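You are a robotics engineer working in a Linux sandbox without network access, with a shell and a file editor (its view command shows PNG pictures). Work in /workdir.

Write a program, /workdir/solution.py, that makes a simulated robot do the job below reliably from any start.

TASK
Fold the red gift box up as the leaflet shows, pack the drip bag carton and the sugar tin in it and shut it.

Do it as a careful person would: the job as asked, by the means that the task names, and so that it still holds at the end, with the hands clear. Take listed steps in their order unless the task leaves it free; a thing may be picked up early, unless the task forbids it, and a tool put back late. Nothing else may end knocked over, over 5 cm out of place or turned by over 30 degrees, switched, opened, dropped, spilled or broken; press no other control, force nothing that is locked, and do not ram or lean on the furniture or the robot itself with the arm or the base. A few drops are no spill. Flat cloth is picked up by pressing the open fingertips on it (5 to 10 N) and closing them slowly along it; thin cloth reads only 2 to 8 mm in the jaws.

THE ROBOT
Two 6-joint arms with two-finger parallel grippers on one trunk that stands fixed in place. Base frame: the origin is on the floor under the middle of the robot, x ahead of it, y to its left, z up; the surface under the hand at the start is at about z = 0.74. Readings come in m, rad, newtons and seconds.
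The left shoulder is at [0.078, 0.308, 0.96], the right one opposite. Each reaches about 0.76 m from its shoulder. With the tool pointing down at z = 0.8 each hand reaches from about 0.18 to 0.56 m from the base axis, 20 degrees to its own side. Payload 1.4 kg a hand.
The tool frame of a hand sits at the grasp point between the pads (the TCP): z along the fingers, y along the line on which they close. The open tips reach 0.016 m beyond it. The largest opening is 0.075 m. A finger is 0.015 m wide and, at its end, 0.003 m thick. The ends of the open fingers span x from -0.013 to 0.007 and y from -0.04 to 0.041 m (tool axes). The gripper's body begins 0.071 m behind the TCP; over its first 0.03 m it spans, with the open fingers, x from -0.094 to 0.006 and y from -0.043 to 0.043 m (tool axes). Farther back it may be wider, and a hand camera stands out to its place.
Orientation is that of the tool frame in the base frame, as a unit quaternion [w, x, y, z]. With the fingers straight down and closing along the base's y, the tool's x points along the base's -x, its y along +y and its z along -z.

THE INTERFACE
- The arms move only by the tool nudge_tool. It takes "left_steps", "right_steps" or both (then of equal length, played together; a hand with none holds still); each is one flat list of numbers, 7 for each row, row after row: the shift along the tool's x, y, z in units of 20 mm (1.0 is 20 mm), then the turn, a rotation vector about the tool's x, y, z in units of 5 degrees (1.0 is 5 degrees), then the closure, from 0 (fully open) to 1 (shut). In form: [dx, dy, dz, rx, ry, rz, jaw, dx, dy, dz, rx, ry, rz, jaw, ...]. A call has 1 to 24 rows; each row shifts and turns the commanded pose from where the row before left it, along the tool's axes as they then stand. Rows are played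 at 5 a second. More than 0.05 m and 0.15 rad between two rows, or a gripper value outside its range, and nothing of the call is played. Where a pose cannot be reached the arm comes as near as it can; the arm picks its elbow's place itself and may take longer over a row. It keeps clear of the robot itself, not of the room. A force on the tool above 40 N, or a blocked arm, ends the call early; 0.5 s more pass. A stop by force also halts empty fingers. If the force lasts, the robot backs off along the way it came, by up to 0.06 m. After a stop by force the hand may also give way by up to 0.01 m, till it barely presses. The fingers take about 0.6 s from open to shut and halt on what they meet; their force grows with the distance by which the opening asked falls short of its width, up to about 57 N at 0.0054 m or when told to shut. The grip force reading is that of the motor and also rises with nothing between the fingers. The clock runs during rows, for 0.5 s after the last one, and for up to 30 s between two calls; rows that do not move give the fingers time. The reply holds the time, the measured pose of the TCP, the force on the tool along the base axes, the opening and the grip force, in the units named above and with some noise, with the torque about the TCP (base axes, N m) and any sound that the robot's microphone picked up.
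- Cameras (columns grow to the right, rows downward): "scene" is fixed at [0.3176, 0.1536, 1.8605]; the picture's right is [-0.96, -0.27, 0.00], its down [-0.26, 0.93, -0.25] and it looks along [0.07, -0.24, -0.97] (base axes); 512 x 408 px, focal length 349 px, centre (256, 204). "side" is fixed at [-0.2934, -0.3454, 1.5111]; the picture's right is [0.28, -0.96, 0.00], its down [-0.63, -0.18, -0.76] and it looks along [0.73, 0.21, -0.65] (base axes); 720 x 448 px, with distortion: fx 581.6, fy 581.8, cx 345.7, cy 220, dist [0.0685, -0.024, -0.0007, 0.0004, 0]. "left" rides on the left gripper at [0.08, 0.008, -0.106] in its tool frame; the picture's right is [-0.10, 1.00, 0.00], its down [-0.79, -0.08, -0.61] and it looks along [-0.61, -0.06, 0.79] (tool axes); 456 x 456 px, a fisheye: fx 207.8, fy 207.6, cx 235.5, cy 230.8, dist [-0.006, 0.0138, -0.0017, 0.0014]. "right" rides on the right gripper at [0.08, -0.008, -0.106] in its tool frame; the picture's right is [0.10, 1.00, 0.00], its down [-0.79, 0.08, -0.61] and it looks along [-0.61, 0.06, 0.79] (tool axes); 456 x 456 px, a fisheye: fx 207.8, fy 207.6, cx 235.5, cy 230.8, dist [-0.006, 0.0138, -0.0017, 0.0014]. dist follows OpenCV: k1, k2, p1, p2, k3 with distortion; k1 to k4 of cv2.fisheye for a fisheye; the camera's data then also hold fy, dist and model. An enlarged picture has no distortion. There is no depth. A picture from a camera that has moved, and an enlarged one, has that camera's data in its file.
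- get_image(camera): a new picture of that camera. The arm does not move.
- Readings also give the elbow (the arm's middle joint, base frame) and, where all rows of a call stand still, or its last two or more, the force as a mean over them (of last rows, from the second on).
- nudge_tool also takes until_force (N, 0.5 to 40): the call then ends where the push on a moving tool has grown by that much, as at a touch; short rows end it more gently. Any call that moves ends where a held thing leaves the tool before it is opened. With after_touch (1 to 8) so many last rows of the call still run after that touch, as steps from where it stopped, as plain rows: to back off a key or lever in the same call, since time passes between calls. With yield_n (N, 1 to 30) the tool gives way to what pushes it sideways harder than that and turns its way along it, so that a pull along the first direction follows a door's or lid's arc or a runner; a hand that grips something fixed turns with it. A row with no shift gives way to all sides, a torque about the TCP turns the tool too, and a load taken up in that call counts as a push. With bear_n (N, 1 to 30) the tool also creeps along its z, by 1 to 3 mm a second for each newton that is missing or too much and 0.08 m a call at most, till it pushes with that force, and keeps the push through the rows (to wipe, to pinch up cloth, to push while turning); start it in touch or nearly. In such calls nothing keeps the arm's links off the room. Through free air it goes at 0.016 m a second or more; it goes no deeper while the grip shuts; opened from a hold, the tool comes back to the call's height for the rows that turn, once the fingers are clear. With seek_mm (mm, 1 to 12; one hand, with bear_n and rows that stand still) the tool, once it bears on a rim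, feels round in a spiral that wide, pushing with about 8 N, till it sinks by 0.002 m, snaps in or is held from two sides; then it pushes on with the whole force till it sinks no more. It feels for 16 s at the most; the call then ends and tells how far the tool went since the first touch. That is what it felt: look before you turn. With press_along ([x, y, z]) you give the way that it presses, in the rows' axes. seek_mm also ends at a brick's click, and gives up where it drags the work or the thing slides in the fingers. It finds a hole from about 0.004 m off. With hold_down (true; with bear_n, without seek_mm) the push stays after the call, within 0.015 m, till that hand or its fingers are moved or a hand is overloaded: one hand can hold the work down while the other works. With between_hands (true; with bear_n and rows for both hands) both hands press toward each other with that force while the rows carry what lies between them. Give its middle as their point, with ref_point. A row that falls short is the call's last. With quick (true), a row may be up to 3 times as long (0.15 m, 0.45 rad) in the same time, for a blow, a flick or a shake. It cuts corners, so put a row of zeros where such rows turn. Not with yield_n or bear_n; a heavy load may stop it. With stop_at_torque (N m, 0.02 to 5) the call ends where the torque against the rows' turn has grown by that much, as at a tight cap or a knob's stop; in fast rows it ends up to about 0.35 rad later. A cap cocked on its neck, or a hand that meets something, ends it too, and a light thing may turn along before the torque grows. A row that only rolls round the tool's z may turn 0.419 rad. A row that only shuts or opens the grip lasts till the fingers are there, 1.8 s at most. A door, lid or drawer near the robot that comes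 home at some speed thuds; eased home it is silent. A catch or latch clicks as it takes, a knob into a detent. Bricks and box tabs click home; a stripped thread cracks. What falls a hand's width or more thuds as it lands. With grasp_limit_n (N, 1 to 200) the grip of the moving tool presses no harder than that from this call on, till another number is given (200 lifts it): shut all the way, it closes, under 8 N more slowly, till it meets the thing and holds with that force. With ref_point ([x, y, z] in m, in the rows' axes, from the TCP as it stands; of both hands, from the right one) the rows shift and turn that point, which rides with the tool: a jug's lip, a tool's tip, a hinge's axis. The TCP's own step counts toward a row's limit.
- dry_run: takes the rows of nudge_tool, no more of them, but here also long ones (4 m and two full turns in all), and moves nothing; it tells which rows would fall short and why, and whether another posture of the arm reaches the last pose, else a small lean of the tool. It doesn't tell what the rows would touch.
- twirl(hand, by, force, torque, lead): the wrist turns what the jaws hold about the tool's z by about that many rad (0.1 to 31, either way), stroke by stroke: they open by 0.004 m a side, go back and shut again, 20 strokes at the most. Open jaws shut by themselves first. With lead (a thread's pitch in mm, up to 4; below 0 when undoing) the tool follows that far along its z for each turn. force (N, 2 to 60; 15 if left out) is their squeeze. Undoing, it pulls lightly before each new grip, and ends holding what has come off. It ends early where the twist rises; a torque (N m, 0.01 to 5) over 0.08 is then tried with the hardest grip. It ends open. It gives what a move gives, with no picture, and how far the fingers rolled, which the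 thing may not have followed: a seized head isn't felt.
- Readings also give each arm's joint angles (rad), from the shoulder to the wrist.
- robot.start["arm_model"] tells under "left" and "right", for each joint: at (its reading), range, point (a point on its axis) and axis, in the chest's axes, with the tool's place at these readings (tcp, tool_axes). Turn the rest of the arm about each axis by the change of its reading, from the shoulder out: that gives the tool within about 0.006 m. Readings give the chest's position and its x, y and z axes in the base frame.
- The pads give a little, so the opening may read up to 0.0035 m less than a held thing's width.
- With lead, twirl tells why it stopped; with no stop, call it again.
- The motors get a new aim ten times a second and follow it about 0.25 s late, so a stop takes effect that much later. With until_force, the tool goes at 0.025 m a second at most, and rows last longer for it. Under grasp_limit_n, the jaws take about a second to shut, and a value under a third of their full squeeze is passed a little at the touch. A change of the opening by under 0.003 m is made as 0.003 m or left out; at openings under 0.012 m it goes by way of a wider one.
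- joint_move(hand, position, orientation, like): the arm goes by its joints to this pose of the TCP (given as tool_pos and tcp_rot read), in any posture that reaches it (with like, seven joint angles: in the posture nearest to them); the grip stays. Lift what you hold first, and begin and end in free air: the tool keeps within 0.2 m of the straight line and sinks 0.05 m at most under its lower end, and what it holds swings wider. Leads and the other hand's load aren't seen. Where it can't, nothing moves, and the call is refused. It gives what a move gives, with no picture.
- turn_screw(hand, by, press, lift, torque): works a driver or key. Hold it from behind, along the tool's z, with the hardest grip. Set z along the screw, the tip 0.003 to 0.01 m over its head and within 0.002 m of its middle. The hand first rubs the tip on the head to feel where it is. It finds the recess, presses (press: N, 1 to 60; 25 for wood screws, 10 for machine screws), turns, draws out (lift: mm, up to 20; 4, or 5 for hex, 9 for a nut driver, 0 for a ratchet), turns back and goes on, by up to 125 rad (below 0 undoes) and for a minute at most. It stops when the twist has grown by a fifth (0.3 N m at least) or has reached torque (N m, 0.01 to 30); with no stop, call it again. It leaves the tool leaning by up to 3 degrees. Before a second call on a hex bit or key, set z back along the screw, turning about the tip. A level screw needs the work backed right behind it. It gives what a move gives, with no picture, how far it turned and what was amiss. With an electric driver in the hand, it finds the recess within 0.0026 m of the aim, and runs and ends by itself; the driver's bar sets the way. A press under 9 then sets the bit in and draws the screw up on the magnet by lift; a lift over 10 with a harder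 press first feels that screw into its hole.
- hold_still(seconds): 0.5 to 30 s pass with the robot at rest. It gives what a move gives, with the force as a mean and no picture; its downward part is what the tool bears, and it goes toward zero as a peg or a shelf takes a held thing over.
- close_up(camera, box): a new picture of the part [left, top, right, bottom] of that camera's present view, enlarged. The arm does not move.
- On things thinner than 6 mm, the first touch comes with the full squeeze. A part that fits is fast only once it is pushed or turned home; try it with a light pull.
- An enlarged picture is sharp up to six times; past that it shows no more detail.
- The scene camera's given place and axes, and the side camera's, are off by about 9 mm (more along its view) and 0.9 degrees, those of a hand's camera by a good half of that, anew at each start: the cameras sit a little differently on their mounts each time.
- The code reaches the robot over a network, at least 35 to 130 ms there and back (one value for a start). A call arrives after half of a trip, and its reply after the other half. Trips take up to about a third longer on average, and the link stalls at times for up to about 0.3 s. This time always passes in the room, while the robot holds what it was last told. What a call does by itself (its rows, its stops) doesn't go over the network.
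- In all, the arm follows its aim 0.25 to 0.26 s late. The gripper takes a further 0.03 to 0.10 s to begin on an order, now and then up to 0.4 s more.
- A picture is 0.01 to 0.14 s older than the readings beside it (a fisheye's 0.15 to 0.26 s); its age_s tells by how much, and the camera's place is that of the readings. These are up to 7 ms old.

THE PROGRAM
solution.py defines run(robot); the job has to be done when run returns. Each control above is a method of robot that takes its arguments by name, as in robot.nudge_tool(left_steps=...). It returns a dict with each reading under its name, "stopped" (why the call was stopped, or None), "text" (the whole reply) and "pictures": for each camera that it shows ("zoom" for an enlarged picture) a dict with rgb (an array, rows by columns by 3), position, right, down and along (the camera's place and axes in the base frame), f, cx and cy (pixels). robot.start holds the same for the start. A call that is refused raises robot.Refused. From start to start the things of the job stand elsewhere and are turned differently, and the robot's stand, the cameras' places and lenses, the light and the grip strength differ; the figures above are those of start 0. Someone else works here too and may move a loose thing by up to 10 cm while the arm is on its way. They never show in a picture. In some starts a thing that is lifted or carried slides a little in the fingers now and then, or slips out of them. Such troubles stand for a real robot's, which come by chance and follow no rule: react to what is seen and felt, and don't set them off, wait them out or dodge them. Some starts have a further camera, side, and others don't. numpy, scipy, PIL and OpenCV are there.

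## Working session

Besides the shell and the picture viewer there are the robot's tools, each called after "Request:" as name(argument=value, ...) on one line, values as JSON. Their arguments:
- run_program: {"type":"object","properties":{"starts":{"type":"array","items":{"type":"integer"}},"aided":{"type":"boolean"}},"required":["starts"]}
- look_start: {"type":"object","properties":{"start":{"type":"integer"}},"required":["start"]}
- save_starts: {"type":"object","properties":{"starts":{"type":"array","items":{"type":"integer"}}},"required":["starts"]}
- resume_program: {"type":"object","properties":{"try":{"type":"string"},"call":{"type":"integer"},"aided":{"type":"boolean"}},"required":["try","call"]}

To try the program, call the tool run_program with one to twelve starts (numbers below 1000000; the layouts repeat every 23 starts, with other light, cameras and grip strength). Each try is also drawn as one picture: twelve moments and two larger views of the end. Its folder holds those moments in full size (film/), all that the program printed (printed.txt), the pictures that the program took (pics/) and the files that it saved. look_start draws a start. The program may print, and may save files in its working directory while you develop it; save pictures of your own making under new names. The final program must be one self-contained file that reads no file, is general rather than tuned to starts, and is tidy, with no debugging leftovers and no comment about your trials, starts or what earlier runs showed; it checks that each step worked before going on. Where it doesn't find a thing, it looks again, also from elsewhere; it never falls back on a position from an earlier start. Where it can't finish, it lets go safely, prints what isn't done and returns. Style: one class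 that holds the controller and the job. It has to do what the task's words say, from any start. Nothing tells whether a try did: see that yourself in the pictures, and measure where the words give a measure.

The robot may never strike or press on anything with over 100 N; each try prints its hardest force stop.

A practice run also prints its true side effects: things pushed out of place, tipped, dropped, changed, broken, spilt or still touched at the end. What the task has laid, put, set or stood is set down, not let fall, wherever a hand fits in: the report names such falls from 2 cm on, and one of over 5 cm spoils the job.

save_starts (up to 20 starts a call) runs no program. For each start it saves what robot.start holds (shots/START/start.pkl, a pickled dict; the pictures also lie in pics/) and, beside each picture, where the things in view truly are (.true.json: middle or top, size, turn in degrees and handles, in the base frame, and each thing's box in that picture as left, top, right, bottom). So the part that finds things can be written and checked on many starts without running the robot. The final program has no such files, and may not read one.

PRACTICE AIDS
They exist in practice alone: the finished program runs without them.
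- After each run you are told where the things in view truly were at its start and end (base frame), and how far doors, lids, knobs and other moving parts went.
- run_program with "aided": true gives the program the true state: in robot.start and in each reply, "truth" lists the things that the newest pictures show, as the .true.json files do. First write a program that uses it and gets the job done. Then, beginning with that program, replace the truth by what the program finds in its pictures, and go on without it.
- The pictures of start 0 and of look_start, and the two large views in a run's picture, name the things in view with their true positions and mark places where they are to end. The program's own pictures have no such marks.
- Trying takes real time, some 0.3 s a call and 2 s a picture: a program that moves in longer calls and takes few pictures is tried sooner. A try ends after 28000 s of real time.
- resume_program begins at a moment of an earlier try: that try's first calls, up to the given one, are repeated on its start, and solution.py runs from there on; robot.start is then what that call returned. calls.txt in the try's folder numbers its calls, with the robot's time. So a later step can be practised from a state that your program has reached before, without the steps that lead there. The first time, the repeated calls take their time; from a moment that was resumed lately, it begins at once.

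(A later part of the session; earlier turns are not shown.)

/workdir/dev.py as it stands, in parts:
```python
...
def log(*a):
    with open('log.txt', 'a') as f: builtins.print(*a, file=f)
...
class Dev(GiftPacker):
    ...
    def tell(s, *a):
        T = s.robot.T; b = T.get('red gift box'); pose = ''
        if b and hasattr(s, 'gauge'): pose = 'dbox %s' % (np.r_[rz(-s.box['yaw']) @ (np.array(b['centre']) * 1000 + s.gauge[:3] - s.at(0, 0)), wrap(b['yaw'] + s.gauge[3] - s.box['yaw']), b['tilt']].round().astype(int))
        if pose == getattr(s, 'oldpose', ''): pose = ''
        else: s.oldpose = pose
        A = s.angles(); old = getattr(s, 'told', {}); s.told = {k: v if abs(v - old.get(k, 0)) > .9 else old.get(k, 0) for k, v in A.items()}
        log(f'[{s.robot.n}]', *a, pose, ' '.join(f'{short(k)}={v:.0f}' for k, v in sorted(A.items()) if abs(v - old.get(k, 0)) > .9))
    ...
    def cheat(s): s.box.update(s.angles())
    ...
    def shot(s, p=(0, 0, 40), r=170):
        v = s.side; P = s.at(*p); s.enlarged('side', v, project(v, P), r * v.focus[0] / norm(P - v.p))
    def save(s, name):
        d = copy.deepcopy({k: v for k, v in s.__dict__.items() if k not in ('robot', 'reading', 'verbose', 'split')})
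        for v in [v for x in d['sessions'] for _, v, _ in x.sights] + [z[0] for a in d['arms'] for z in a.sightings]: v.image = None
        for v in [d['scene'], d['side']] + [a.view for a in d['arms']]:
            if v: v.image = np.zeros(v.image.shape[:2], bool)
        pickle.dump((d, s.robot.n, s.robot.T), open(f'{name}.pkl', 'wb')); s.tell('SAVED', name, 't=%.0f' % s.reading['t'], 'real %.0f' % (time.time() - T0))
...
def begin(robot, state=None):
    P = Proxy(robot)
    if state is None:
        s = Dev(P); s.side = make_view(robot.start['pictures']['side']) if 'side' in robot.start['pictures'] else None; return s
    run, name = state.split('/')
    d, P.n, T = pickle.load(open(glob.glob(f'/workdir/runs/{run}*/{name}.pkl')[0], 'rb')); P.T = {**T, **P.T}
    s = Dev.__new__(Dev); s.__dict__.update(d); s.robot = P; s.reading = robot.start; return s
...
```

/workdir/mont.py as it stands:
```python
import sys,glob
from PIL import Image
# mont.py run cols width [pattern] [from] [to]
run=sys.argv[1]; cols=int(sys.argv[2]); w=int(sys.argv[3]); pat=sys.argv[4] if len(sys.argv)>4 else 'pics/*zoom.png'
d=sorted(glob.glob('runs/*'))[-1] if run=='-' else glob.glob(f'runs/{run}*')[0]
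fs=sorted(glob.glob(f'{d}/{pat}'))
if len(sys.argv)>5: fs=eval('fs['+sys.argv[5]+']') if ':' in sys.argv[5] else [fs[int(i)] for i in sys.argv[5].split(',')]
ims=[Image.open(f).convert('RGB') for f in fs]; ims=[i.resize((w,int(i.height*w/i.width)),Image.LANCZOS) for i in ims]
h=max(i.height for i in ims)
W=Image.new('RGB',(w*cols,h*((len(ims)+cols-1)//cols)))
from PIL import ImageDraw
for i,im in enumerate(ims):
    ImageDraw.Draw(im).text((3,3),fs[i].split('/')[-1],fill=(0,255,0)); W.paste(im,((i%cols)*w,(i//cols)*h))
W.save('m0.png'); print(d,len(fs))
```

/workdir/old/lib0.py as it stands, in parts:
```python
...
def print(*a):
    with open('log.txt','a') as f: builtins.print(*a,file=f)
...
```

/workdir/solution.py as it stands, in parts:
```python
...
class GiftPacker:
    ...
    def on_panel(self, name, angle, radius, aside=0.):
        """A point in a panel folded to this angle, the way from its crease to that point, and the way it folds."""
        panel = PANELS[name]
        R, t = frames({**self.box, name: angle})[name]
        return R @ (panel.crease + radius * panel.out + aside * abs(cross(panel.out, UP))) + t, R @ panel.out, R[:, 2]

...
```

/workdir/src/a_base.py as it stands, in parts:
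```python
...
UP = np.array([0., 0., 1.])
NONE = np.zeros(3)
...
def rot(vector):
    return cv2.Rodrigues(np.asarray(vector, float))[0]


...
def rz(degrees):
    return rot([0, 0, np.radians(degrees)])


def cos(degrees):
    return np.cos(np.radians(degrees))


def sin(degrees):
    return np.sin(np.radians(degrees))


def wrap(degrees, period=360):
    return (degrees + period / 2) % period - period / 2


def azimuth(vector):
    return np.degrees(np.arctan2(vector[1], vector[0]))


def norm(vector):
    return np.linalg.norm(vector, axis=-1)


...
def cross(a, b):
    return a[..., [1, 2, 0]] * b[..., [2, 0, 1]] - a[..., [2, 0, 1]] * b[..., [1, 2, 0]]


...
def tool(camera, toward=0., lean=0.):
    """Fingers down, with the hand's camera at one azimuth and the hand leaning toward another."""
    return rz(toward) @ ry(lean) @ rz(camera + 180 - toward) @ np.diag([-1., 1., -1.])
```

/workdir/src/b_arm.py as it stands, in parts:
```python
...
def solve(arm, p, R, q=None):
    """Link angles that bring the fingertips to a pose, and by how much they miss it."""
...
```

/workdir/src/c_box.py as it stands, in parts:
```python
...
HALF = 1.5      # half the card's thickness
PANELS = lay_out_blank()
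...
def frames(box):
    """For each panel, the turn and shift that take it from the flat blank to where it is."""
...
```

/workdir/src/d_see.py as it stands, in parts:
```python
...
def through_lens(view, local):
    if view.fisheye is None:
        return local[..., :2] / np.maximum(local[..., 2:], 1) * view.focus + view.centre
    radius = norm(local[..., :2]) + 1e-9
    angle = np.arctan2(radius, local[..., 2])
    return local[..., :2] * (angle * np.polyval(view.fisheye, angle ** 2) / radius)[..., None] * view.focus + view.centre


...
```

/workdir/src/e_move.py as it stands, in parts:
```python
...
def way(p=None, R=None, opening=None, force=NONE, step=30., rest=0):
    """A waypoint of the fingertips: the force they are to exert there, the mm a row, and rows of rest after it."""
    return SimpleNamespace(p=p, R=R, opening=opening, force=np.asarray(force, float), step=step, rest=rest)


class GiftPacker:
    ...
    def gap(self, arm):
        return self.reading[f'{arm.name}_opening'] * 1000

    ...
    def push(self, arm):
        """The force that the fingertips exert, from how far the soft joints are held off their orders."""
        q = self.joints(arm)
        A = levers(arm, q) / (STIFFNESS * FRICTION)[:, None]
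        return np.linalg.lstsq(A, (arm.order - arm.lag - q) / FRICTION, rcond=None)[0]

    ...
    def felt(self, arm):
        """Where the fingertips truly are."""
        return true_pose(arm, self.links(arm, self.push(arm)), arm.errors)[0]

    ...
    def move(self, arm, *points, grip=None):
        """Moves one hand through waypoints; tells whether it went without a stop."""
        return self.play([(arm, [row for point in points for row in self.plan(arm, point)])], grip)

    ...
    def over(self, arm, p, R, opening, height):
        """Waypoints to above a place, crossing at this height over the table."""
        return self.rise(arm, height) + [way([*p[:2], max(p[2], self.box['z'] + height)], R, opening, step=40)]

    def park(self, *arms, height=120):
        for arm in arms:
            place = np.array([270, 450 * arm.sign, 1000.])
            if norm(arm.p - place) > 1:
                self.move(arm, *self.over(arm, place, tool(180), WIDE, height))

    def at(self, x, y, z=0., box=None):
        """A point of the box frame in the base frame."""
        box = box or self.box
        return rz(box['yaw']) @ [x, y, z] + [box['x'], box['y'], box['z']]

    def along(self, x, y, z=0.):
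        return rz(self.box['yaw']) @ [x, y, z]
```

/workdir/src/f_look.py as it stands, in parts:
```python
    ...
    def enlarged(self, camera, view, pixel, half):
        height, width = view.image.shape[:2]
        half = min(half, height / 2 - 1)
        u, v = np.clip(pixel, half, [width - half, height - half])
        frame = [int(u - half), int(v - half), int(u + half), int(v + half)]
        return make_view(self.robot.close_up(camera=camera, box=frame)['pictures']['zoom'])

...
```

```bash
cd /workdir
cat > src/h_walls.py <<'E'

    # ------------------------------------------------------------ ways to fold a panel

    def on_panel(self, name, angle, radius, aside=0.):
        """A point in a panel folded to this angle, the way from its crease to that point, and the way it folds."""
        panel = PANELS[name]
        R, t = frames({**self.box, name: angle})[name]
        return R @ (panel.crease + radius * panel.out + aside * abs(cross(panel.out, UP))) + t, R @ panel.out, R[:, 2]

    def polar(self, name, p):
        """The angle to which a panel is folded when its outside touches p."""
        crease, out, normal = self.on_panel(name, 0, 0)
        flat = np.array([out, normal]) @ (p - crease)
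        return wrap(azimuth(flat) - 90) + 90 + np.degrees(HALF / norm(flat))

    def hold_down(self, arm, p, R, force, height=90):
        self.move(arm, *self.over(arm, p, R, 0, height), way(p + 12 * UP, step=15), way(p, step=5),
                  way(force=-force * UP, step=12))

    def lift_edge(self, arm, name, length, camera, angle, push=5):
        """Sets a flat run of panels aslant: one finger's pad presses on its cut edge and rolls up with it."""
        out = self.on_panel(name, 0, length)[1]

        def at_edge(a, off=NONE, push=0., lift=0., step=5.):
            edge, radial, normal = self.on_panel(name, a, length)
            R = tool(camera, azimuth(out), 12 - .9 * a)
            finger = R[:, 1] * np.sign(R[:, 1] @ out) * 25
            return way(edge - HALF * normal - finger + off, R, 50, lift * normal - push * radial, step)

        landing = at_edge(0, 8 * out)
        self.move(arm, *self.over(arm, landing.p, landing.R, 50, 90), at_edge(0, 8 * out + 12 * UP, step=20), landing,
                  at_edge(0, 8 * out, 0, -3), at_edge(0, NONE, 2, -2.5, 3), at_edge(0, NONE, push + 2, -2.5),
                  at_edge(0, NONE, push, -1), *[at_edge(a, NONE, push, 1, 7) for a in np.linspace(5, angle, 6)],
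                  way(force=-push * self.on_panel(name, angle, 0)[1], rest=5),
                  at_edge(angle - 15, NONE, 3, 0, 15), at_edge(angle - 15, 30 * out + 10 * UP, step=15))

    def scoop(self, arm, name, length, R, goal):
        """Waypoints that fold a slanting run of panels on, with the shut fingers, which never slide on it.

        Its edge first lies on their flank; once it is steeper than they are, their tips push it.
        """
        edge = self.far_edge(name)
        start, out, down = self.polar(name, edge), self.on_panel(name, 0, 0)[1], R[:, 2]
        parallel = 99 - np.degrees(np.arcsin(-down @ out))
        depth = min(25, (edge[2] - self.box['z'] - 4) / -down[2])
        flank = -R[:, 1] * np.sign(R[:, 1] @ out) * (2.5 + .16 * depth) - depth * down

        def against(a, force, off=NONE, step=12):
            p, _, normal = self.on_panel(name, a, length if a < parallel else length - depth)
            return way(p - HALF * normal - flank * (a < parallel) + off, R, 0, force * normal, step)

        return [*self.over(arm, against(start, 0, 40 * out).p, R, 0, edge[2] - self.box['z'] + 40),
                against(start, 0, 25 * out), against(start, 0, step=6),
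                *[against(a, 1.3) for a in np.linspace(start + 5, goal, 8)]]

    def far_edge(self, name):
        """The middle of the cut edge at which the run of panels beyond a crease ends."""
        last = 'tuck' if name == 'back' else name.replace('outer', 'inner')
        return self.on_panel(last, self.box[last], PANELS[last].length)[0]

    def overfold(self, arm, name, pose, start, goal, force, limit, dwell=30):
        """Pushes a panel round to well past its place, holds it there till the crease has set, and lets it back.

        pose(angle) gives the fingertips' place and turn, and the offset of their spot that touches.
        """
        def against(a, push, step=6):
            p, R, _ = pose(a)
            return way(p, R, 0, push * self.on_panel(name, a, 0)[2], step)

        angles = np.linspace(start, goal - 25, 8)
        self.move(arm, *[against(a, force * share) for a, share in zip(angles, np.linspace(0, 1, 8) ** .5)])
        for _ in range(12):
            reached = self.polar(name, self.felt(arm) + pose(goal)[2])
            if reached > goal - 2:
                break
            force = np.clip(self.push(arm) @ self.on_panel(name, reached, 0)[2] + .3, 1, limit)
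            self.move(arm, against(min(reached + 20, goal + 2), force))
        self.robot.hold_still(seconds=dwell)
        angles = np.linspace(reached, max(reached - 72, start), 7)[1:]
        self.move(arm, *[against(a, force * share) for a, share in zip(angles, (.5, .2, 0, 0, 0, 0))])
        return reached

    # ------------------------------------------------------------ front and back wall

    def raise_front(self, fore, hind):
        """Rocks the blank on its creased back so that the front wall lifts, takes that and bends it over."""
        camera = 90 + 90 * hind.sign

        def gripped(tilt, angle, opening, back=0., step=10):
            crease = np.array([-25. * hind.sign, 54 - 108 * cos(tilt), 108 * sin(tilt)])
            p = crease + (26 + back) * np.array([0, -cos(angle), sin(angle)])
            return way(self.at(*p), self.hand(camera, -90, 90 - angle), opening, step=step)

        before = gripped(17, 20, 60, 75, 20)
        self.move(fore, *self.over(fore, before.p, before.R, 60, 90), before)
        self.hold_down(hind, self.at(0, 135, HALF), self.hand(camera, 90, 20), 5)
        self.tell('rocked'); self.shot()
        self.move(fore, gripped(17, 20, 60))
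        self.park(hind)
        self.move(fore, *[gripped(17, 20, opening) for opening in (50, 40, 30, 20, 10, 0, 0, 0)])
        self.tell('gripped', self.gap(fore)); self.shot()
        self.move(fore, gripped(0, 45, 0), *[gripped(0, angle, 0) for angle in np.linspace(55, 141, 8)])
        self.tell('bent'); self.shot()
        for _ in range(2):
            self.robot.hold_still(seconds=30)
        self.move(fore, *[gripped(0, angle, 0) for angle in (125, 110, 100, 89)], way(opening=30, rest=4),
                  gripped(0, 89, 30, 60))

    def raise_back(self, fore, hind):
        camera = 90 + 90 * hind.sign
        self.hold_down(fore, self.at(0, -15, HALF), self.hand(camera, -90, 25), 20)
        self.tell('held')
        R = self.hand(camera, 90, 40)
        self.move(hind, *self.scoop(hind, 'back', 215, R, 100), way(rest=10))
        self.tell('scooped'); self.shot((0,30,100),220)
        self.move(hind, *[way(self.on_panel('back', a, 190)[0], step=20) for a in (85, 70, 55, 40)])
        self.tell('back'); self.shot((0,30,100),220)

        def pose(a):
            p, _, normal = self.on_panel('back', a, 45)
            return p - 4 * normal, self.hand(camera, 90, np.interp(a, [60, 140], [60, 35])), 2.5 * normal

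        p, R, _ = pose(40)
        self.move(hind, way(self.at(0, 240, 50), R), way(p, step=15))
        self.tell('ploughed'); self.shot((0,30,100),220)
        self.verbose = True
        log(self.overfold(hind, 'back', pose, 40, 140, 4, 18))
        self.verbose = False
E
cat >> src/e_move.py <<'E'

    def hand(self, camera, toward=0., lean=0.):
        """A turn of the hand, by azimuths in the box frame."""
        return rz(self.box['yaw']) @ tool(camera, toward, lean)
E
./mk - <<'E'
def main(robot):
    s=begin(robot,'018/side')
    L,F=s.left,s.right; y=s.box['yaw']
    s.hold_down(F,s.at(0,15,HALF),s.hand(180,-90,35),15)
    s.lift_edge(L,'back',215.6,y+180,40); s.tell('lifted'); s.cheat(); s.shot((0,30,100),220)
    s.save('lifted')
    s.raise_front(F,L); s.tell('front'); s.cheat(); s.shot()
    s.save('front')
E
```

```text
(no output)
```

Request:
resume_program(try="018_start1", call=113, aided=true)

```text
start 1: the program ran to its end; ended at 348 s after 20 calls; force stops 0; side effects: none; picture: runs/030_start1/film.png
truly, at the start (base frame, m): red gift box middle [0.446, -0.007, 0.747], turned -59.0 degrees; drip bag carton middle [0.507, 0.315, 0.754], turned -146.0 degrees; red gift box inside top [0.45, -0.005, 0.748], turned -59.0 degrees; sugar tin middle [0.461, -0.354, 0.754], turned -160.0 degrees; red gift box left inner wall middle [0.348, 0.154, 0.747], turned to 0.0 degrees (shut 90.0, open 0.0); red gift box left wall top middle [0.365, 0.127, 0.747], turned to 0.0 degrees (shut 90.0, open 0.0)
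truly, at the end (base frame, m): red gift box middle [0.441, -0.04, 0.747], turned -4.0 degrees; drip bag carton middle [0.507, 0.315, 0.754], turned -146.0 degrees; red gift box inside top [0.441, -0.036, 0.748], turned -4.0 degrees; sugar tin middle [0.461, -0.354, 0.754], turned -160.0 degrees; red gift box front wall middle [0.435, -0.123, 0.747], turned to 0.0 degrees (shut 90.0, open 0.0); red gift box left front ear middle [0.321, -0.113, 0.747], turned to 0.0 degrees (shut 90.0, open 0.0); red gift box left outer wall middle [0.318, -0.031, 0.747], turned to 0.0 degrees (shut 90.0, open 0.0); red gift box left wall top middle [0.285, -0.028, 0.747], turned to -0.0 degrees (shut 90.0, open 0.0); red gift box right front ear middle [0.548, -0.13, 0.747], turned to 0.0 degrees (shut 90.0, open 0.0); red gift box back wall middle [0.447, 0.044, 0.747], turned to 0.0 degrees (shut 90.0, open 0.0); red gift box left back ear middle [0.334, 0.051, 0.747], turned to 0.1 degrees (shut 90.0, open 0.0); red gift box left inner wall middle [0.253, -0.026, 0.747], turned to 0.0 degrees (shut 90.0, open 0.0); red gift box right outer wall middle [0.563, -0.049, 0.747], turned to 0.0 degrees (shut 90.0, open 0.0); red gift box right wall top middle [0.596, -0.051, 0.747], turned to 0.0 degrees (shut 90.0, open 0.0); red gift box right back ear middle [0.56, 0.034, 0.747], turned to 0.1 degrees (shut 90.0, open 0.0); red gift box right inner wall middle [0.628, -0.054, 0.747], turned to 0.0 degrees (shut 90.0, open 0.0)
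truly, parts that move: red gift box left inner wall turns from 90 (shut) to 0 (open) degrees: 0 at the start, 0 to 0 on the way, 0 at the end; red gift box left wall top turns from 90 (shut) to 0 (open) degrees: 0 at the start, 0 to 0 on the way, -0 at the end; red gift box tuck flap turns from 90 (shut) to 0 (open) degrees: 0 at the start, 0 to 0.2 on the way, 0.2 at the end; red gift box left lid wing turns from 90 (shut) to 0 (open) degrees: 0 at the start, 0 to 0.1 on the way, 0.1 at the end; red gift box left front ear turns from 90 (shut) to 0 (open) degrees: 0 at the start, 0 to 0 on the way, 0 at the end; red gift box front wall turns from 90 (shut) to 0 (open) degrees: -0 at the start, -0 to -0 on the way, 0 at the end; red gift box back wall turns from 90 (shut) to 0 (open) degrees: 0 at the start, 0 to 0 on the way, 0 at the end; red gift box left outer wall turns from 90 (shut) to 0 (open) degrees: 0 at the start, 0 to 0 on the way, 0 at the end
```

```bash
cd /workdir && ./L; python mont.py - 3 400
```

```text
 IK MISS 118 (np.float64(27.278961192508774), 'left', array([444., 149., 875.]), [0.49, 1.04, 0.72, 1.49, 1.94, 0.44])
[118] lifted dbox [0 0 0 0 0] 
[119] SAVED lifted t=256 real 25 
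[121] rocked 
[125] gripped 0.0 
 IK MISS 128 (np.float64(118.73431653890385), 'right', array([399., -84., 769.]), [0.68, 1.55, 0.18, 1.53, 1.98, 0.86])
[128] bent dbox [11 10 0 1 0] 
 IK MISS 132 (np.float64(124.05674238171794), 'right', array([399., -84., 769.]), [0.68, 1.5, 0.29, 1.53, 1.99, 0.86])
[132] front dbox [9 6 0 1 0] 
[133] SAVED front t=348 real 110 
runs/030_start1 6
```

View /workdir/m0.png

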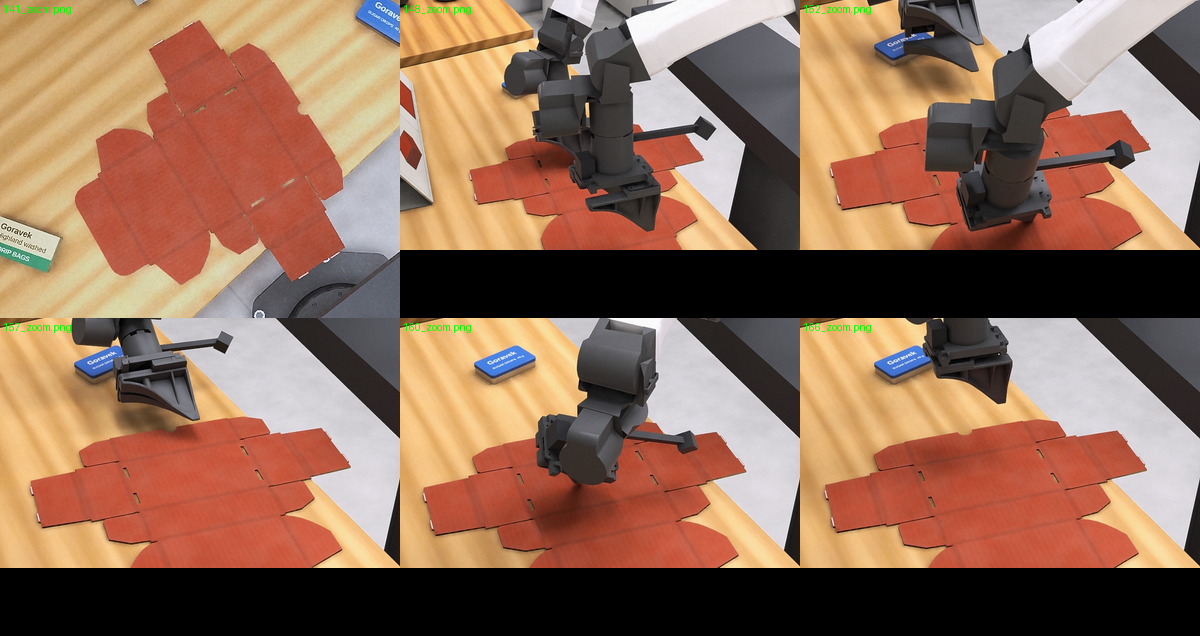

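```bash
cd /workdir && cat > off.py <<'E'
# offline helper: from off import * ; s=load('018/side')
import pickle,glob,sys
exec(''.join(open(f).read() for f in sorted(glob.glob('/workdir/src/*.py'))))
np.set_printoptions(suppress=True, linewidth=220, precision=1)
def load(state):
    run,name=state.split('/'); d,n,T=pickle.load(open(glob.glob(f'/workdir/runs/{run}*/{name}.pkl')[0],'rb'))
    s=GiftPacker.__new__(GiftPacker); s.__dict__.update(d); s.T=T; return s
E
cat > t.py <<'E'
from off import *
s=load('018/side'); a=s.right; a.errors[:]=0
print(np.degrees(a.low),np.degrees(a.high))
print('max lean, right arm; toward az', list(range(0,360,45)))
for p in ((400,-220,745),(400,-200,830),(400,-100,765),(400,-30,765),(400,50,765),(340,-100,765),(340,-200,765),(340,-300,765),(460,-100,765),(400,-100,830),(340,0,765),(460,0,800)):
    row=[]
    for az in range(0,360,45):
        ok=[l for l in range(0,91,5) if solve(a,np.array(p,float),tool(180,az,l))[1]<1]
        row.append((min(ok),max(ok)) if ok else None)
    print(p,row)
E
python t.py
./mk - <<'E'
def main(robot):
    s=begin(robot,'018/side')
    L,F=s.left,s.right; y=s.box['yaw']
    s.hold_down(F,s.at(0,15,HALF),s.hand(180,-90,35),15)
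    s.verbose=True; s.split=5
    s.lift_edge(L,'back',215.6,y+180,30); s.tell('lifted'); s.cheat()
E
```

```text
[-148.  -88.    2.  -88.    2. -118.] [173. 118. 175.  88. 178. 118.]
max lean, right arm; toward az [0, 45, 90, 135, 180, 225, 270, 315]
(400, -220, 745) [(0, 30), (0, 30), (0, 55), (0, 85), (0, 60), (0, 70), (0, 80), (0, 40)]
(400, -200, 830) [(0, 20), (0, 20), (0, 45), (0, 85), (0, 70), (0, 75), (0, 80), (0, 35)]
(400, -100, 765) [(0, 20), (0, 20), (0, 30), (0, 80), (0, 70), (0, 65), (0, 85), (0, 45)]
(400, -30, 765) [(0, 15), (0, 10), (0, 20), (0, 65), (0, 80), (0, 70), (0, 85), (0, 40)]
(400, 50, 765) [(0, 0), (0, 0), (0, 0), (0, 30), (0, 85), (0, 75), (0, 85), (0, 25)]
(340, -100, 765) [(0, 30), (0, 30), (0, 40), (0, 75), (0, 70), (0, 60), (0, 85), (0, 60)]
(340, -200, 765) [(0, 35), (0, 40), (0, 55), (0, 85), (0, 60), (0, 65), (0, 80), (0, 55)]
(340, -300, 765) [(0, 40), (0, 45), (0, 70), (0, 85), (0, 45), (0, 85), (0, 70), (0, 45)]
(460, -100, 765) [(0, 10), (0, 10), (0, 20), (0, 80), (0, 75), (0, 75), (0, 85), (0, 20)]
(400, -100, 830) [(0, 15), (0, 15), (0, 25), (0, 75), (0, 80), (0, 75), (0, 85), (0, 35)]
(340, 0, 765) [(0, 25), (0, 15), (0, 20), (0, 60), (0, 80), (0, 65), (0, 80), (0, 60)]
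(460, 0, 800) [None, None, None, (15, 40), (5, 85), (5, 80), (5, 90), None]
```

Request:
resume_program(try="018_start1", call=113, aided=true)

```text
start 1: the program ran to its end; ended at 262 s after 16 calls; force stops 0; side effects: gift box is still touched; picture: runs/031_start1/film.png
truly, at the start (base frame, m): red gift box middle [0.446, -0.007, 0.747], turned -59.0 degrees; drip bag carton middle [0.507, 0.315, 0.754], turned -146.0 degrees; red gift box inside top [0.45, -0.005, 0.748], turned -59.0 degrees; sugar tin middle [0.461, -0.354, 0.754], turned -160.0 degrees; red gift box left inner wall middle [0.348, 0.154, 0.747], turned to 0.0 degrees (shut 90.0, open 0.0); red gift box left wall top middle [0.365, 0.127, 0.747], turned to 0.0 degrees (shut 90.0, open 0.0)
truly, at the end (base frame, m): red gift box middle [0.432, -0.045, 0.747], turned -5.0 degrees; drip bag carton middle [0.507, 0.315, 0.754], turned -146.0 degrees; red gift box inside top [0.433, -0.041, 0.748], turned -5.0 degrees; sugar tin middle [0.461, -0.354, 0.754], turned -160.0 degrees; red gift box back wall middle [0.439, 0.039, 0.747], turned to -0.0 degrees (shut 90.0, open 0.0); red gift box tuck flap middle [0.452, 0.198, 0.748], turned to 0.2 degrees (shut 90.0, open 0.0); red gift box front wall middle [0.426, -0.128, 0.747], turned to 0.0 degrees (shut 90.0, open 0.0); red gift box left outer wall middle [0.31, -0.035, 0.747], turned to 0.0 degrees (shut 90.0, open 0.0); red gift box right outer wall middle [0.555, -0.055, 0.747], turned to 0.0 degrees (shut 90.0, open 0.0); red gift box lid middle [0.446, 0.12, 0.747], turned to 0.4 degrees (shut 90.0, open 0.0); red gift box left back ear middle [0.326, 0.046, 0.747], turned to 0.1 degrees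 (shut 90.0, open 0.0); red gift box right back ear middle [0.552, 0.028, 0.747], turned to 0.1 degrees (shut 90.0, open 0.0); red gift box left front ear middle [0.312, -0.117, 0.747], turned to 0.0 degrees (shut 90.0, open 0.0); red gift box right front ear middle [0.539, -0.136, 0.747], turned to 0.0 degrees (shut 90.0, open 0.0); red gift box left wall top middle [0.277, -0.032, 0.747], turned to -0.0 degrees (shut 90.0, open 0.0); red gift box right wall top middle [0.588, -0.057, 0.747], turned to 0.0 degrees (shut 90.0, open 0.0)
truly, parts that move: red gift box left inner wall turns from 90 (shut) to 0 (open) degrees: 0 at the start, 0 to 0 on the way, 0 at the end; red gift box left wall top turns from 90 (shut) to 0 (open) degrees: 0 at the start, 0 to 0 on the way, -0 at the end; red gift box tuck flap turns from 90 (shut) to 0 (open) degrees: 0 at the start, 0 to 4.3 on the way, 0.2 at the end; red gift box left lid wing turns from 90 (shut) to 0 (open) degrees: 0 at the start, 0 to 0.1 on the way, 0.1 at the end; red gift box left front ear turns from 90 (shut) to 0 (open) degrees: 0 at the start, 0 to 0 on the way, 0 at the end; red gift box front wall turns from 90 (shut) to 0 (open) degrees: -0 at the start, -0 to -0 on the way, 0 at the end; red gift box back wall turns from 90 (shut) to 0 (open) degrees: 0 at the start, 0 to 11.2 on the way, -0 at the end; red gift box left outer wall turns from 90 (shut) to 0 (open) degrees: 0 at the start, 0 to 0 on the way, 0 at the end
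```

```bash
cd /workdir && ./L | head -12
```

```text
[116] l [0 253 4] e[-3 -1 0] F[0 0 0] o50 dbox [0 0 0 0 0] 
[117] l [0 253 4] e[-2 0 0] F[0 0 -3] o50 
[118] l [0 245 4] e[-2 0 -1] F[0 -2 -2] o50 
[119] l [0 245 4] e[-2 -2 0] F[0 -7 -2] o50 
[120] l [0 245 4] e[-2 -1 -1] F[0 -5 -1] o50 
[121] l [0 244 21] e[-2 -1 4] F[0 -5 -1] o50 back=3 lid=3
[122] l [0 242 37] e[-2 -2 3] F[0 -5 -1] o50 back=6 lid=6 tuck=2
[123] l [0 238 54] e[-2 -3 5] F[0 -5 -2] o50 back=9 lid=10 tuck=3
[124] l [0 232 70] e[-2 -4 4] F[0 -5 -2] o50 back=11 lid=12 tuck=4
[125] l [0 225 85] e[0 -26 -1] F[0 -1 -2] o50 back=-0 lid=0 tuck=0
[126] l [0 217 100] e[3 -30 -8] F[0 0 0] o50 
[127] l [0 217 100] e[2 -28 -10] F[0 0 0] o50 
```

```bash
cd /workdir
./mk - <<'E'
def main(robot):
    s=begin(robot,'018/side')
    L,F=s.left,s.right; y=s.box['yaw']
    s.hold_down(F,s.at(0,15,HALF),s.hand(180,-90,35),15)
    s.split=5
    play=s.play; n=[0]
    def p2(plans,grip):
        ok=play(plans,grip); n[0]+=1
        if 2<=n[0]<=10:
            side=np.sign(L.R[:,1]@s.along(0,1))
            p,R=L.camera[0]+L.errors[14:],rot(L.errors[11:14])@L.camera[1]
            s.enlarged('left',L.view,through_lens(L.view,(np.array([0,25*side,0])-p)@R),25)
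        return ok
    s.play=p2
    s.lift_edge(L,'back',215.6,y+180,30); s.tell('lifted'); s.cheat()
E
```

```text
(no output)
```

Request:
resume_program(try="018_start1", call=113, aided=true)

```text
start 1: the program ran to its end; ended at 263 s after 25 calls; force stops 0; side effects: gift box is still touched; picture: runs/032_start1/film.png
truly, at the start (base frame, m): red gift box middle [0.446, -0.007, 0.747], turned -59.0 degrees; drip bag carton middle [0.507, 0.315, 0.754], turned -146.0 degrees; red gift box inside top [0.45, -0.005, 0.748], turned -59.0 degrees; sugar tin middle [0.461, -0.354, 0.754], turned -160.0 degrees; red gift box left inner wall middle [0.348, 0.154, 0.747], turned to 0.0 degrees (shut 90.0, open 0.0); red gift box left wall top middle [0.365, 0.127, 0.747], turned to 0.0 degrees (shut 90.0, open 0.0)
truly, at the end (base frame, m): red gift box middle [0.432, -0.045, 0.747], turned -5.0 degrees; drip bag carton middle [0.507, 0.315, 0.754], turned -146.0 degrees; red gift box inside top [0.433, -0.041, 0.748], turned -5.0 degrees; sugar tin middle [0.461, -0.354, 0.754], turned -160.0 degrees; red gift box back wall middle [0.439, 0.039, 0.747], turned to -0.0 degrees (shut 90.0, open 0.0); red gift box tuck flap middle [0.452, 0.198, 0.748], turned to 0.3 degrees (shut 90.0, open 0.0); red gift box front wall middle [0.426, -0.128, 0.747], turned to 0.0 degrees (shut 90.0, open 0.0); red gift box left outer wall middle [0.31, -0.035, 0.747], turned to 0.0 degrees (shut 90.0, open 0.0); red gift box right outer wall middle [0.555, -0.054, 0.747], turned to 0.0 degrees (shut 90.0, open 0.0); red gift box lid middle [0.446, 0.12, 0.747], turned to 0.4 degrees (shut 90.0, open 0.0); red gift box left back ear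 middle [0.326, 0.046, 0.747], turned to 0.1 degrees (shut 90.0, open 0.0); red gift box right back ear middle [0.552, 0.028, 0.747], turned to 0.1 degrees (shut 90.0, open 0.0); red gift box left front ear middle [0.312, -0.117, 0.747], turned to 0.0 degrees (shut 90.0, open 0.0); red gift box right front ear middle [0.539, -0.136, 0.747], turned to 0.0 degrees (shut 90.0, open 0.0); red gift box left wall top middle [0.277, -0.032, 0.747], turned to -0.0 degrees (shut 90.0, open 0.0); red gift box right wall top middle [0.588, -0.057, 0.747], turned to 0.0 degrees (shut 90.0, open 0.0)
truly, parts that move: red gift box left inner wall turns from 90 (shut) to 0 (open) degrees: 0 at the start, 0 to 0 on the way, 0 at the end; red gift box left wall top turns from 90 (shut) to 0 (open) degrees: 0 at the start, 0 to 0 on the way, -0 at the end; red gift box tuck flap turns from 90 (shut) to 0 (open) degrees: 0 at the start, 0 to 4.3 on the way, 0.3 at the end; red gift box left lid wing turns from 90 (shut) to 0 (open) degrees: 0 at the start, 0 to 0.1 on the way, 0.1 at the end; red gift box left front ear turns from 90 (shut) to 0 (open) degrees: 0 at the start, 0 to 0 on the way, 0 at the end; red gift box front wall turns from 90 (shut) to 0 (open) degrees: -0 at the start, -0 to -0 on the way, 0 at the end; red gift box back wall turns from 90 (shut) to 0 (open) degrees: -0 at the start, -0 to 11.3 on the way, -0 at the end; red gift box left outer wall turns from 90 (shut) to 0 (open) degrees: 0 at the start, 0 to 0 on the way, 0 at the end
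```

```bash
cd /workdir && python mont.py - 4 330 'pics/*zoom.png' 1,3,4,5,6,7,8,9
```

```text
runs/032_start1 8
```

View /workdir/m0.png

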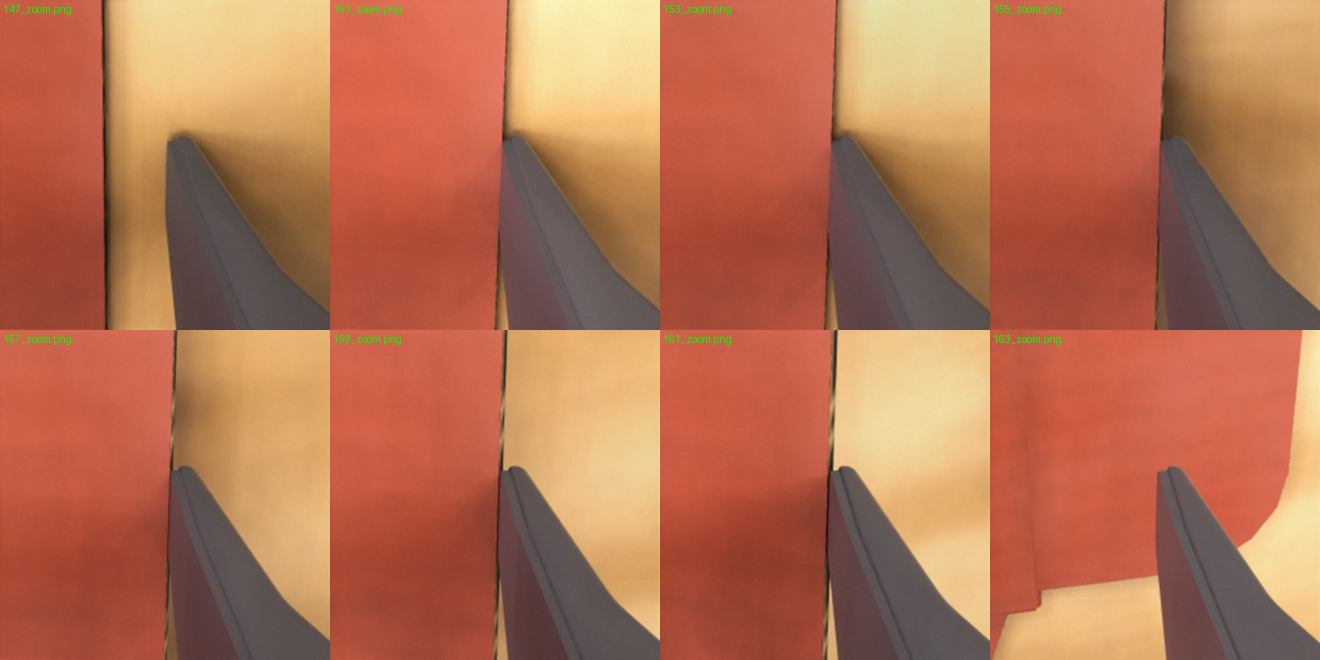

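```bash
cd /workdir && ./mk - <<'E'
def main(robot):
    s=begin(robot,'018/side')
    L,F=s.left,s.right; y=s.box['yaw']; arm=L; name='back'; length=215.6
    s.hold_down(F,s.at(0,15,HALF),s.hand(180,-90,35),22)
    out = s.on_panel(name, 0, length)[1]
    for lean,roll,push,step in ((12,0,5,3),(12,.9,5,2),(12,1.6,5,3),(25,.9,5,3),(12,0,8,3),(12,.9,8,3),(12,.9,11,3)):
        def at_edge(a, off=NONE, push=0., lift=0., step=5.):
            edge, radial, normal = s.on_panel(name, a, length)
            R = tool(y+180, azimuth(out), max(lean - roll * a,-20))
            finger = R[:, 1] * np.sign(R[:, 1] @ out) * 25
            return way(edge - HALF * normal - finger + off, R, 50, lift * normal - push * radial, step)
        landing = at_edge(0, 8 * out)
        s.move(arm, *s.over(arm, landing.p, landing.R, 50, 30), at_edge(0, 8 * out + 12 * UP, step=20), landing)
        s.move(arm, at_edge(0, 8 * out, 0, -3), at_edge(0, NONE, 2, -2.5, 3), at_edge(0, NONE, max(7,push), -2.5))
        s.move(arm,at_edge(0, NONE, push, -1)); last=None
        for a in range(4,42,3):
            s.move(arm,at_edge(a,NONE,push,.5,step)); A=s.angles()
            if A['back']<1: break
            last=(a,A['back'],A['lid'],A['tuck'],rz(-y)@s.push(arm))
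        log(lean,roll,push,step,last)
        if last and last[1]>17: break
E
```

```text
(no output)
```

Request:
resume_program(try="018_start1", call=113, aided=true)

```text
start 1: the program ran to its end; ended at 327 s after 47 calls; force stops 0; side effects: gift box flap is still touched; picture: runs/033_start1/film.png
truly, at the start (base frame, m): red gift box middle [0.446, -0.007, 0.747], turned -59.0 degrees; drip bag carton middle [0.507, 0.315, 0.754], turned -146.0 degrees; red gift box inside top [0.45, -0.005, 0.748], turned -59.0 degrees; sugar tin middle [0.461, -0.354, 0.754], turned -160.0 degrees; red gift box left inner wall middle [0.348, 0.154, 0.747], turned to 0.0 degrees (shut 90.0, open 0.0); red gift box left wall top middle [0.365, 0.127, 0.747], turned to 0.0 degrees (shut 90.0, open 0.0)
truly, at the end (base frame, m): red gift box middle [0.429, -0.101, 0.747], turned -5.0 degrees; drip bag carton middle [0.507, 0.315, 0.754], turned -146.0 degrees; red gift box inside top [0.43, -0.097, 0.748], turned -5.0 degrees; sugar tin middle [0.461, -0.354, 0.754], turned -160.0 degrees; red gift box tuck flap middle [0.452, 0.137, 0.779], turned to -0.6 degrees (shut 90.0, open 0.0); red gift box back wall middle [0.437, -0.018, 0.747], turned to 0.4 degrees (shut 90.0, open 0.0); red gift box lid middle [0.445, 0.062, 0.76], turned to 14.1 degrees (shut 90.0, open 0.0); red gift box left back ear middle [0.324, -0.009, 0.747], turned to 0.1 degrees (shut 90.0, open 0.0); red gift box right back ear middle [0.55, -0.03, 0.747], turned to 0.1 degrees (shut 90.0, open 0.0); red gift box left lid wing middle [0.342, 0.072, 0.76], turned to 0.0 degrees (shut 90.0, open 0.0); red gift box left outer wall middle [0.307, -0.09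, 0.747], turned to -0.0 degrees (shut 90.0, open 0.0); red gift box right lid wing middle [0.548, 0.053, 0.76], turned to 0.1 degrees (shut 90.0, open 0.0); red gift box right outer wall middle [0.552, -0.113, 0.747], turned to -0.0 degrees (shut 90.0, open 0.0); red gift box front wall middle [0.422, -0.184, 0.747], turned to 0.0 degrees (shut 90.0, open 0.0); red gift box left wall top middle [0.274, -0.087, 0.747], turned to -0.0 degrees (shut 90.0, open 0.0); red gift box right wall top middle [0.585, -0.116, 0.747], turned to 0.0 degrees (shut 90.0, open 0.0)
truly, parts that move: red gift box left inner wall turns from 90 (shut) to 0 (open) degrees: 0 at the start, 0 to 0 on the way, 0 at the end; red gift box left wall top turns from 90 (shut) to 0 (open) degrees: 0 at the start, 0 to 0 on the way, -0 at the end; red gift box tuck flap turns from 90 (shut) to 0 (open) degrees: 0 at the start, -0.7 to 5.3 on the way, -0.6 at the end; red gift box left lid wing turns from 90 (shut) to 0 (open) degrees: 0 at the start, 0 to 0 on the way, 0 at the end; red gift box left front ear turns from 90 (shut) to 0 (open) degrees: 0 at the start, 0 to 0 on the way, 0 at the end; red gift box front wall turns from 90 (shut) to 0 (open) degrees: -0 at the start, -0 to -0 on the way, 0 at the end; red gift box back wall turns from 90 (shut) to 0 (open) degrees: -0 at the start, -0.6 to 14.3 on the way, 0.4 at the end; red gift box left outer wall turns from 90 (shut) to 0 (open) degrees: 0 at the start, 0 to 0 on the way, -0 at the end
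```

```bash
cd /workdir && ./L
```

```text
12 0 5 3 (16, 8.4, 8.9, 2.9, array([0.2, -4.6, -0.6]))
 IK MISS 140 (np.float64(7.765107132680024), 'left', array([444., 149., 877.]), [0.47, 0.99, 0.8, 1.49, 1.88, 0.4])
12 0.9 5 2 (40, 11.1, 37.5, 5.3, array([0.9, -3.4, -1.1]))
 IK MISS 141 (np.float64(7.765107132680379), 'left', array([444., 149., 877.]), [0.47, 0.99, 0.8, 1.49, 1.88, 0.4])
 STOPPED 144 stopped in row 4 (left hand): the held thing left the tool; the commanded pose is now the measured one
12 1.6 5 3 None
25 0.9 5 3 None
12 0 8 3 None
12 0.9 8 3 None
12 0.9 11 3 None
```

```bash
cd /workdir
ls runs/033_start1; sed -n '143,147p' runs/033_start1/calls.txt | cut -c1-300
```

```text
calls.txt
film
film.png
log.txt
pics
printed.txt
solution.py
143 294.5 s nudge_tool
144 296.4 s nudge_tool
145 299.0 s nudge_tool
146 301.3 s nudge_tool
147 302.3 s nudge_tool
```

```bash
cd /workdir && ./mk - <<'E'
def main(robot):
    log(robot.start['text'][:1500]); r=robot.hold_still(seconds=2); log(r['right_wrist_force'],r['right_tool_pos'])
E
```

```text
(no output)
```

Request:
resume_program(try="033_start1", call=144)

```text
start 1: the program ran to its end; ended at 299 s after 1 calls; force stops 0; side effects: gift box flap is still touched; picture: runs/034_start1/film.png
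truly, at the start (base frame, m): red gift box middle [0.446, -0.007, 0.747], turned -59.0 degrees; drip bag carton middle [0.507, 0.315, 0.754], turned -146.0 degrees; red gift box inside top [0.45, -0.005, 0.748], turned -59.0 degrees; sugar tin middle [0.461, -0.354, 0.754], turned -160.0 degrees; red gift box left inner wall middle [0.348, 0.154, 0.747], turned to 0.0 degrees (shut 90.0, open 0.0); red gift box left wall top middle [0.365, 0.127, 0.747], turned to 0.0 degrees (shut 90.0, open 0.0)
truly, at the end (base frame, m): red gift box middle [0.433, -0.043, 0.747], turned -4.0 degrees; drip bag carton middle [0.507, 0.315, 0.754], turned -146.0 degrees; red gift box inside top [0.433, -0.039, 0.748], turned -4.0 degrees; sugar tin middle [0.461, -0.354, 0.754], turned -160.0 degrees; red gift box tuck flap middle [0.452, 0.198, 0.769], turned to 0.5 degrees (shut 90.0, open 0.0); red gift box back wall middle [0.439, 0.041, 0.747], turned to -0.1 degrees (shut 90.0, open 0.0); red gift box lid middle [0.446, 0.122, 0.756], turned to 9.9 degrees (shut 90.0, open 0.0); red gift box front wall middle [0.426, -0.126, 0.747], turned to 0.0 degrees (shut 90.0, open 0.0); red gift box left outer wall middle [0.31, -0.033, 0.747], turned to 0.0 degrees (shut 90.0, open 0.0); red gift box right outer wall middle [0.556, -0.052, 0.747], turned to 0.0 degrees (shut 90.0, open 0.0); red gift box left lid wing middle [0.342, 0.13, 0.756], turned to 0.0 degrees (shut 90.0, open 0.0); red gift box right lid wing middle [0.549, 0.114, 0.756], turned to 0.1 degrees (shut 90.0, open 0.0); red gift box left back ear middle [0.326, 0.048, 0.747], turned to 0.1 degrees (shut 90.0, open 0.0); red gift box right back ear middle [0.553, 0.031, 0.747], turned to 0.1 degrees (shut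 90.0, open 0.0); red gift box left front ear middle [0.313, -0.116, 0.747], turned to 0.0 degrees (shut 90.0, open 0.0); red gift box right front ear middle [0.54, -0.133, 0.747], turned to 0.0 degrees (shut 90.0, open 0.0)
truly, parts that move: red gift box left inner wall turns from 90 (shut) to 0 (open) degrees: 0 at the start, 0 to 0 on the way, 0 at the end; red gift box left wall top turns from 90 (shut) to 0 (open) degrees: 0 at the start, 0 to 0 on the way, -0 at the end; red gift box tuck flap turns from 90 (shut) to 0 (open) degrees: 0 at the start, 0 to 5.3 on the way, 0.5 at the end; red gift box left lid wing turns from 90 (shut) to 0 (open) degrees: 0 at the start, 0 to 0 on the way, 0 at the end; red gift box left front ear turns from 90 (shut) to 0 (open) degrees: 0 at the start, 0 to 0 on the way, 0 at the end; red gift box front wall turns from 90 (shut) to 0 (open) degrees: -0 at the start, -0 to -0 on the way, 0 at the end; red gift box back wall turns from 90 (shut) to 0 (open) degrees: -0 at the start, -0.1 to 14.3 on the way, -0.1 at the end; red gift box left outer wall turns from 90 (shut) to 0 (open) degrees: 0 at the start, 0 to 0 on the way, 0 at the end
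```

```bash
cd /workdir && ./L
```

```text
t: 296.4
left_tool_pos: [0.4513, 0.1985, 0.7785]
left_tcp_rot: [-0.009, 0.035, 0.998, -0.044]
left_wrist_force: [-0.7, 0.7, 0.5]
left_torque: [0.01, -0.04, 0.02]
left_opening: 0.0498
left_grip_force: 0.2
left_joint angles: [0.202, 0.873, 0.0, 1.4, 0.873, 1.482, 0.133]
left_elbow: [0.2778, 0.2549, 1.1301]
right_tool_pos: [0.4288, -0.0273, 0.7686]
right_tcp_rot: [0.017, 0.042, 0.944, 0.327]
right_wrist_force: [1.4, 0.3, 0.4]
right_torque: [0.03, -0.02, -0.04]
right_opening: 0.0
right_grip_force: 41.8
right_joint angles: [0.391, 0.853, 0.0, 1.667, 0.267, 0.991, 0.588]
right_elbow: [0.2621, -0.2159, 1.133]
left joints allow a turn about the tool's z of: [2.269, -1.92]
chest position: [-0.0, -0.0, 0.9601]
chest axes: [[1.0, -0.0001, 0.0], [0.0001, 1.0, -0.0001], [0.0, 0.0001, 1.0]]
stopped in row 4 (left hand): the held thing left the tool; the commanded pose is now the measured one
[0.0, -0.7, 0.2] [0.4313, -0.0313, 0.7645]
```

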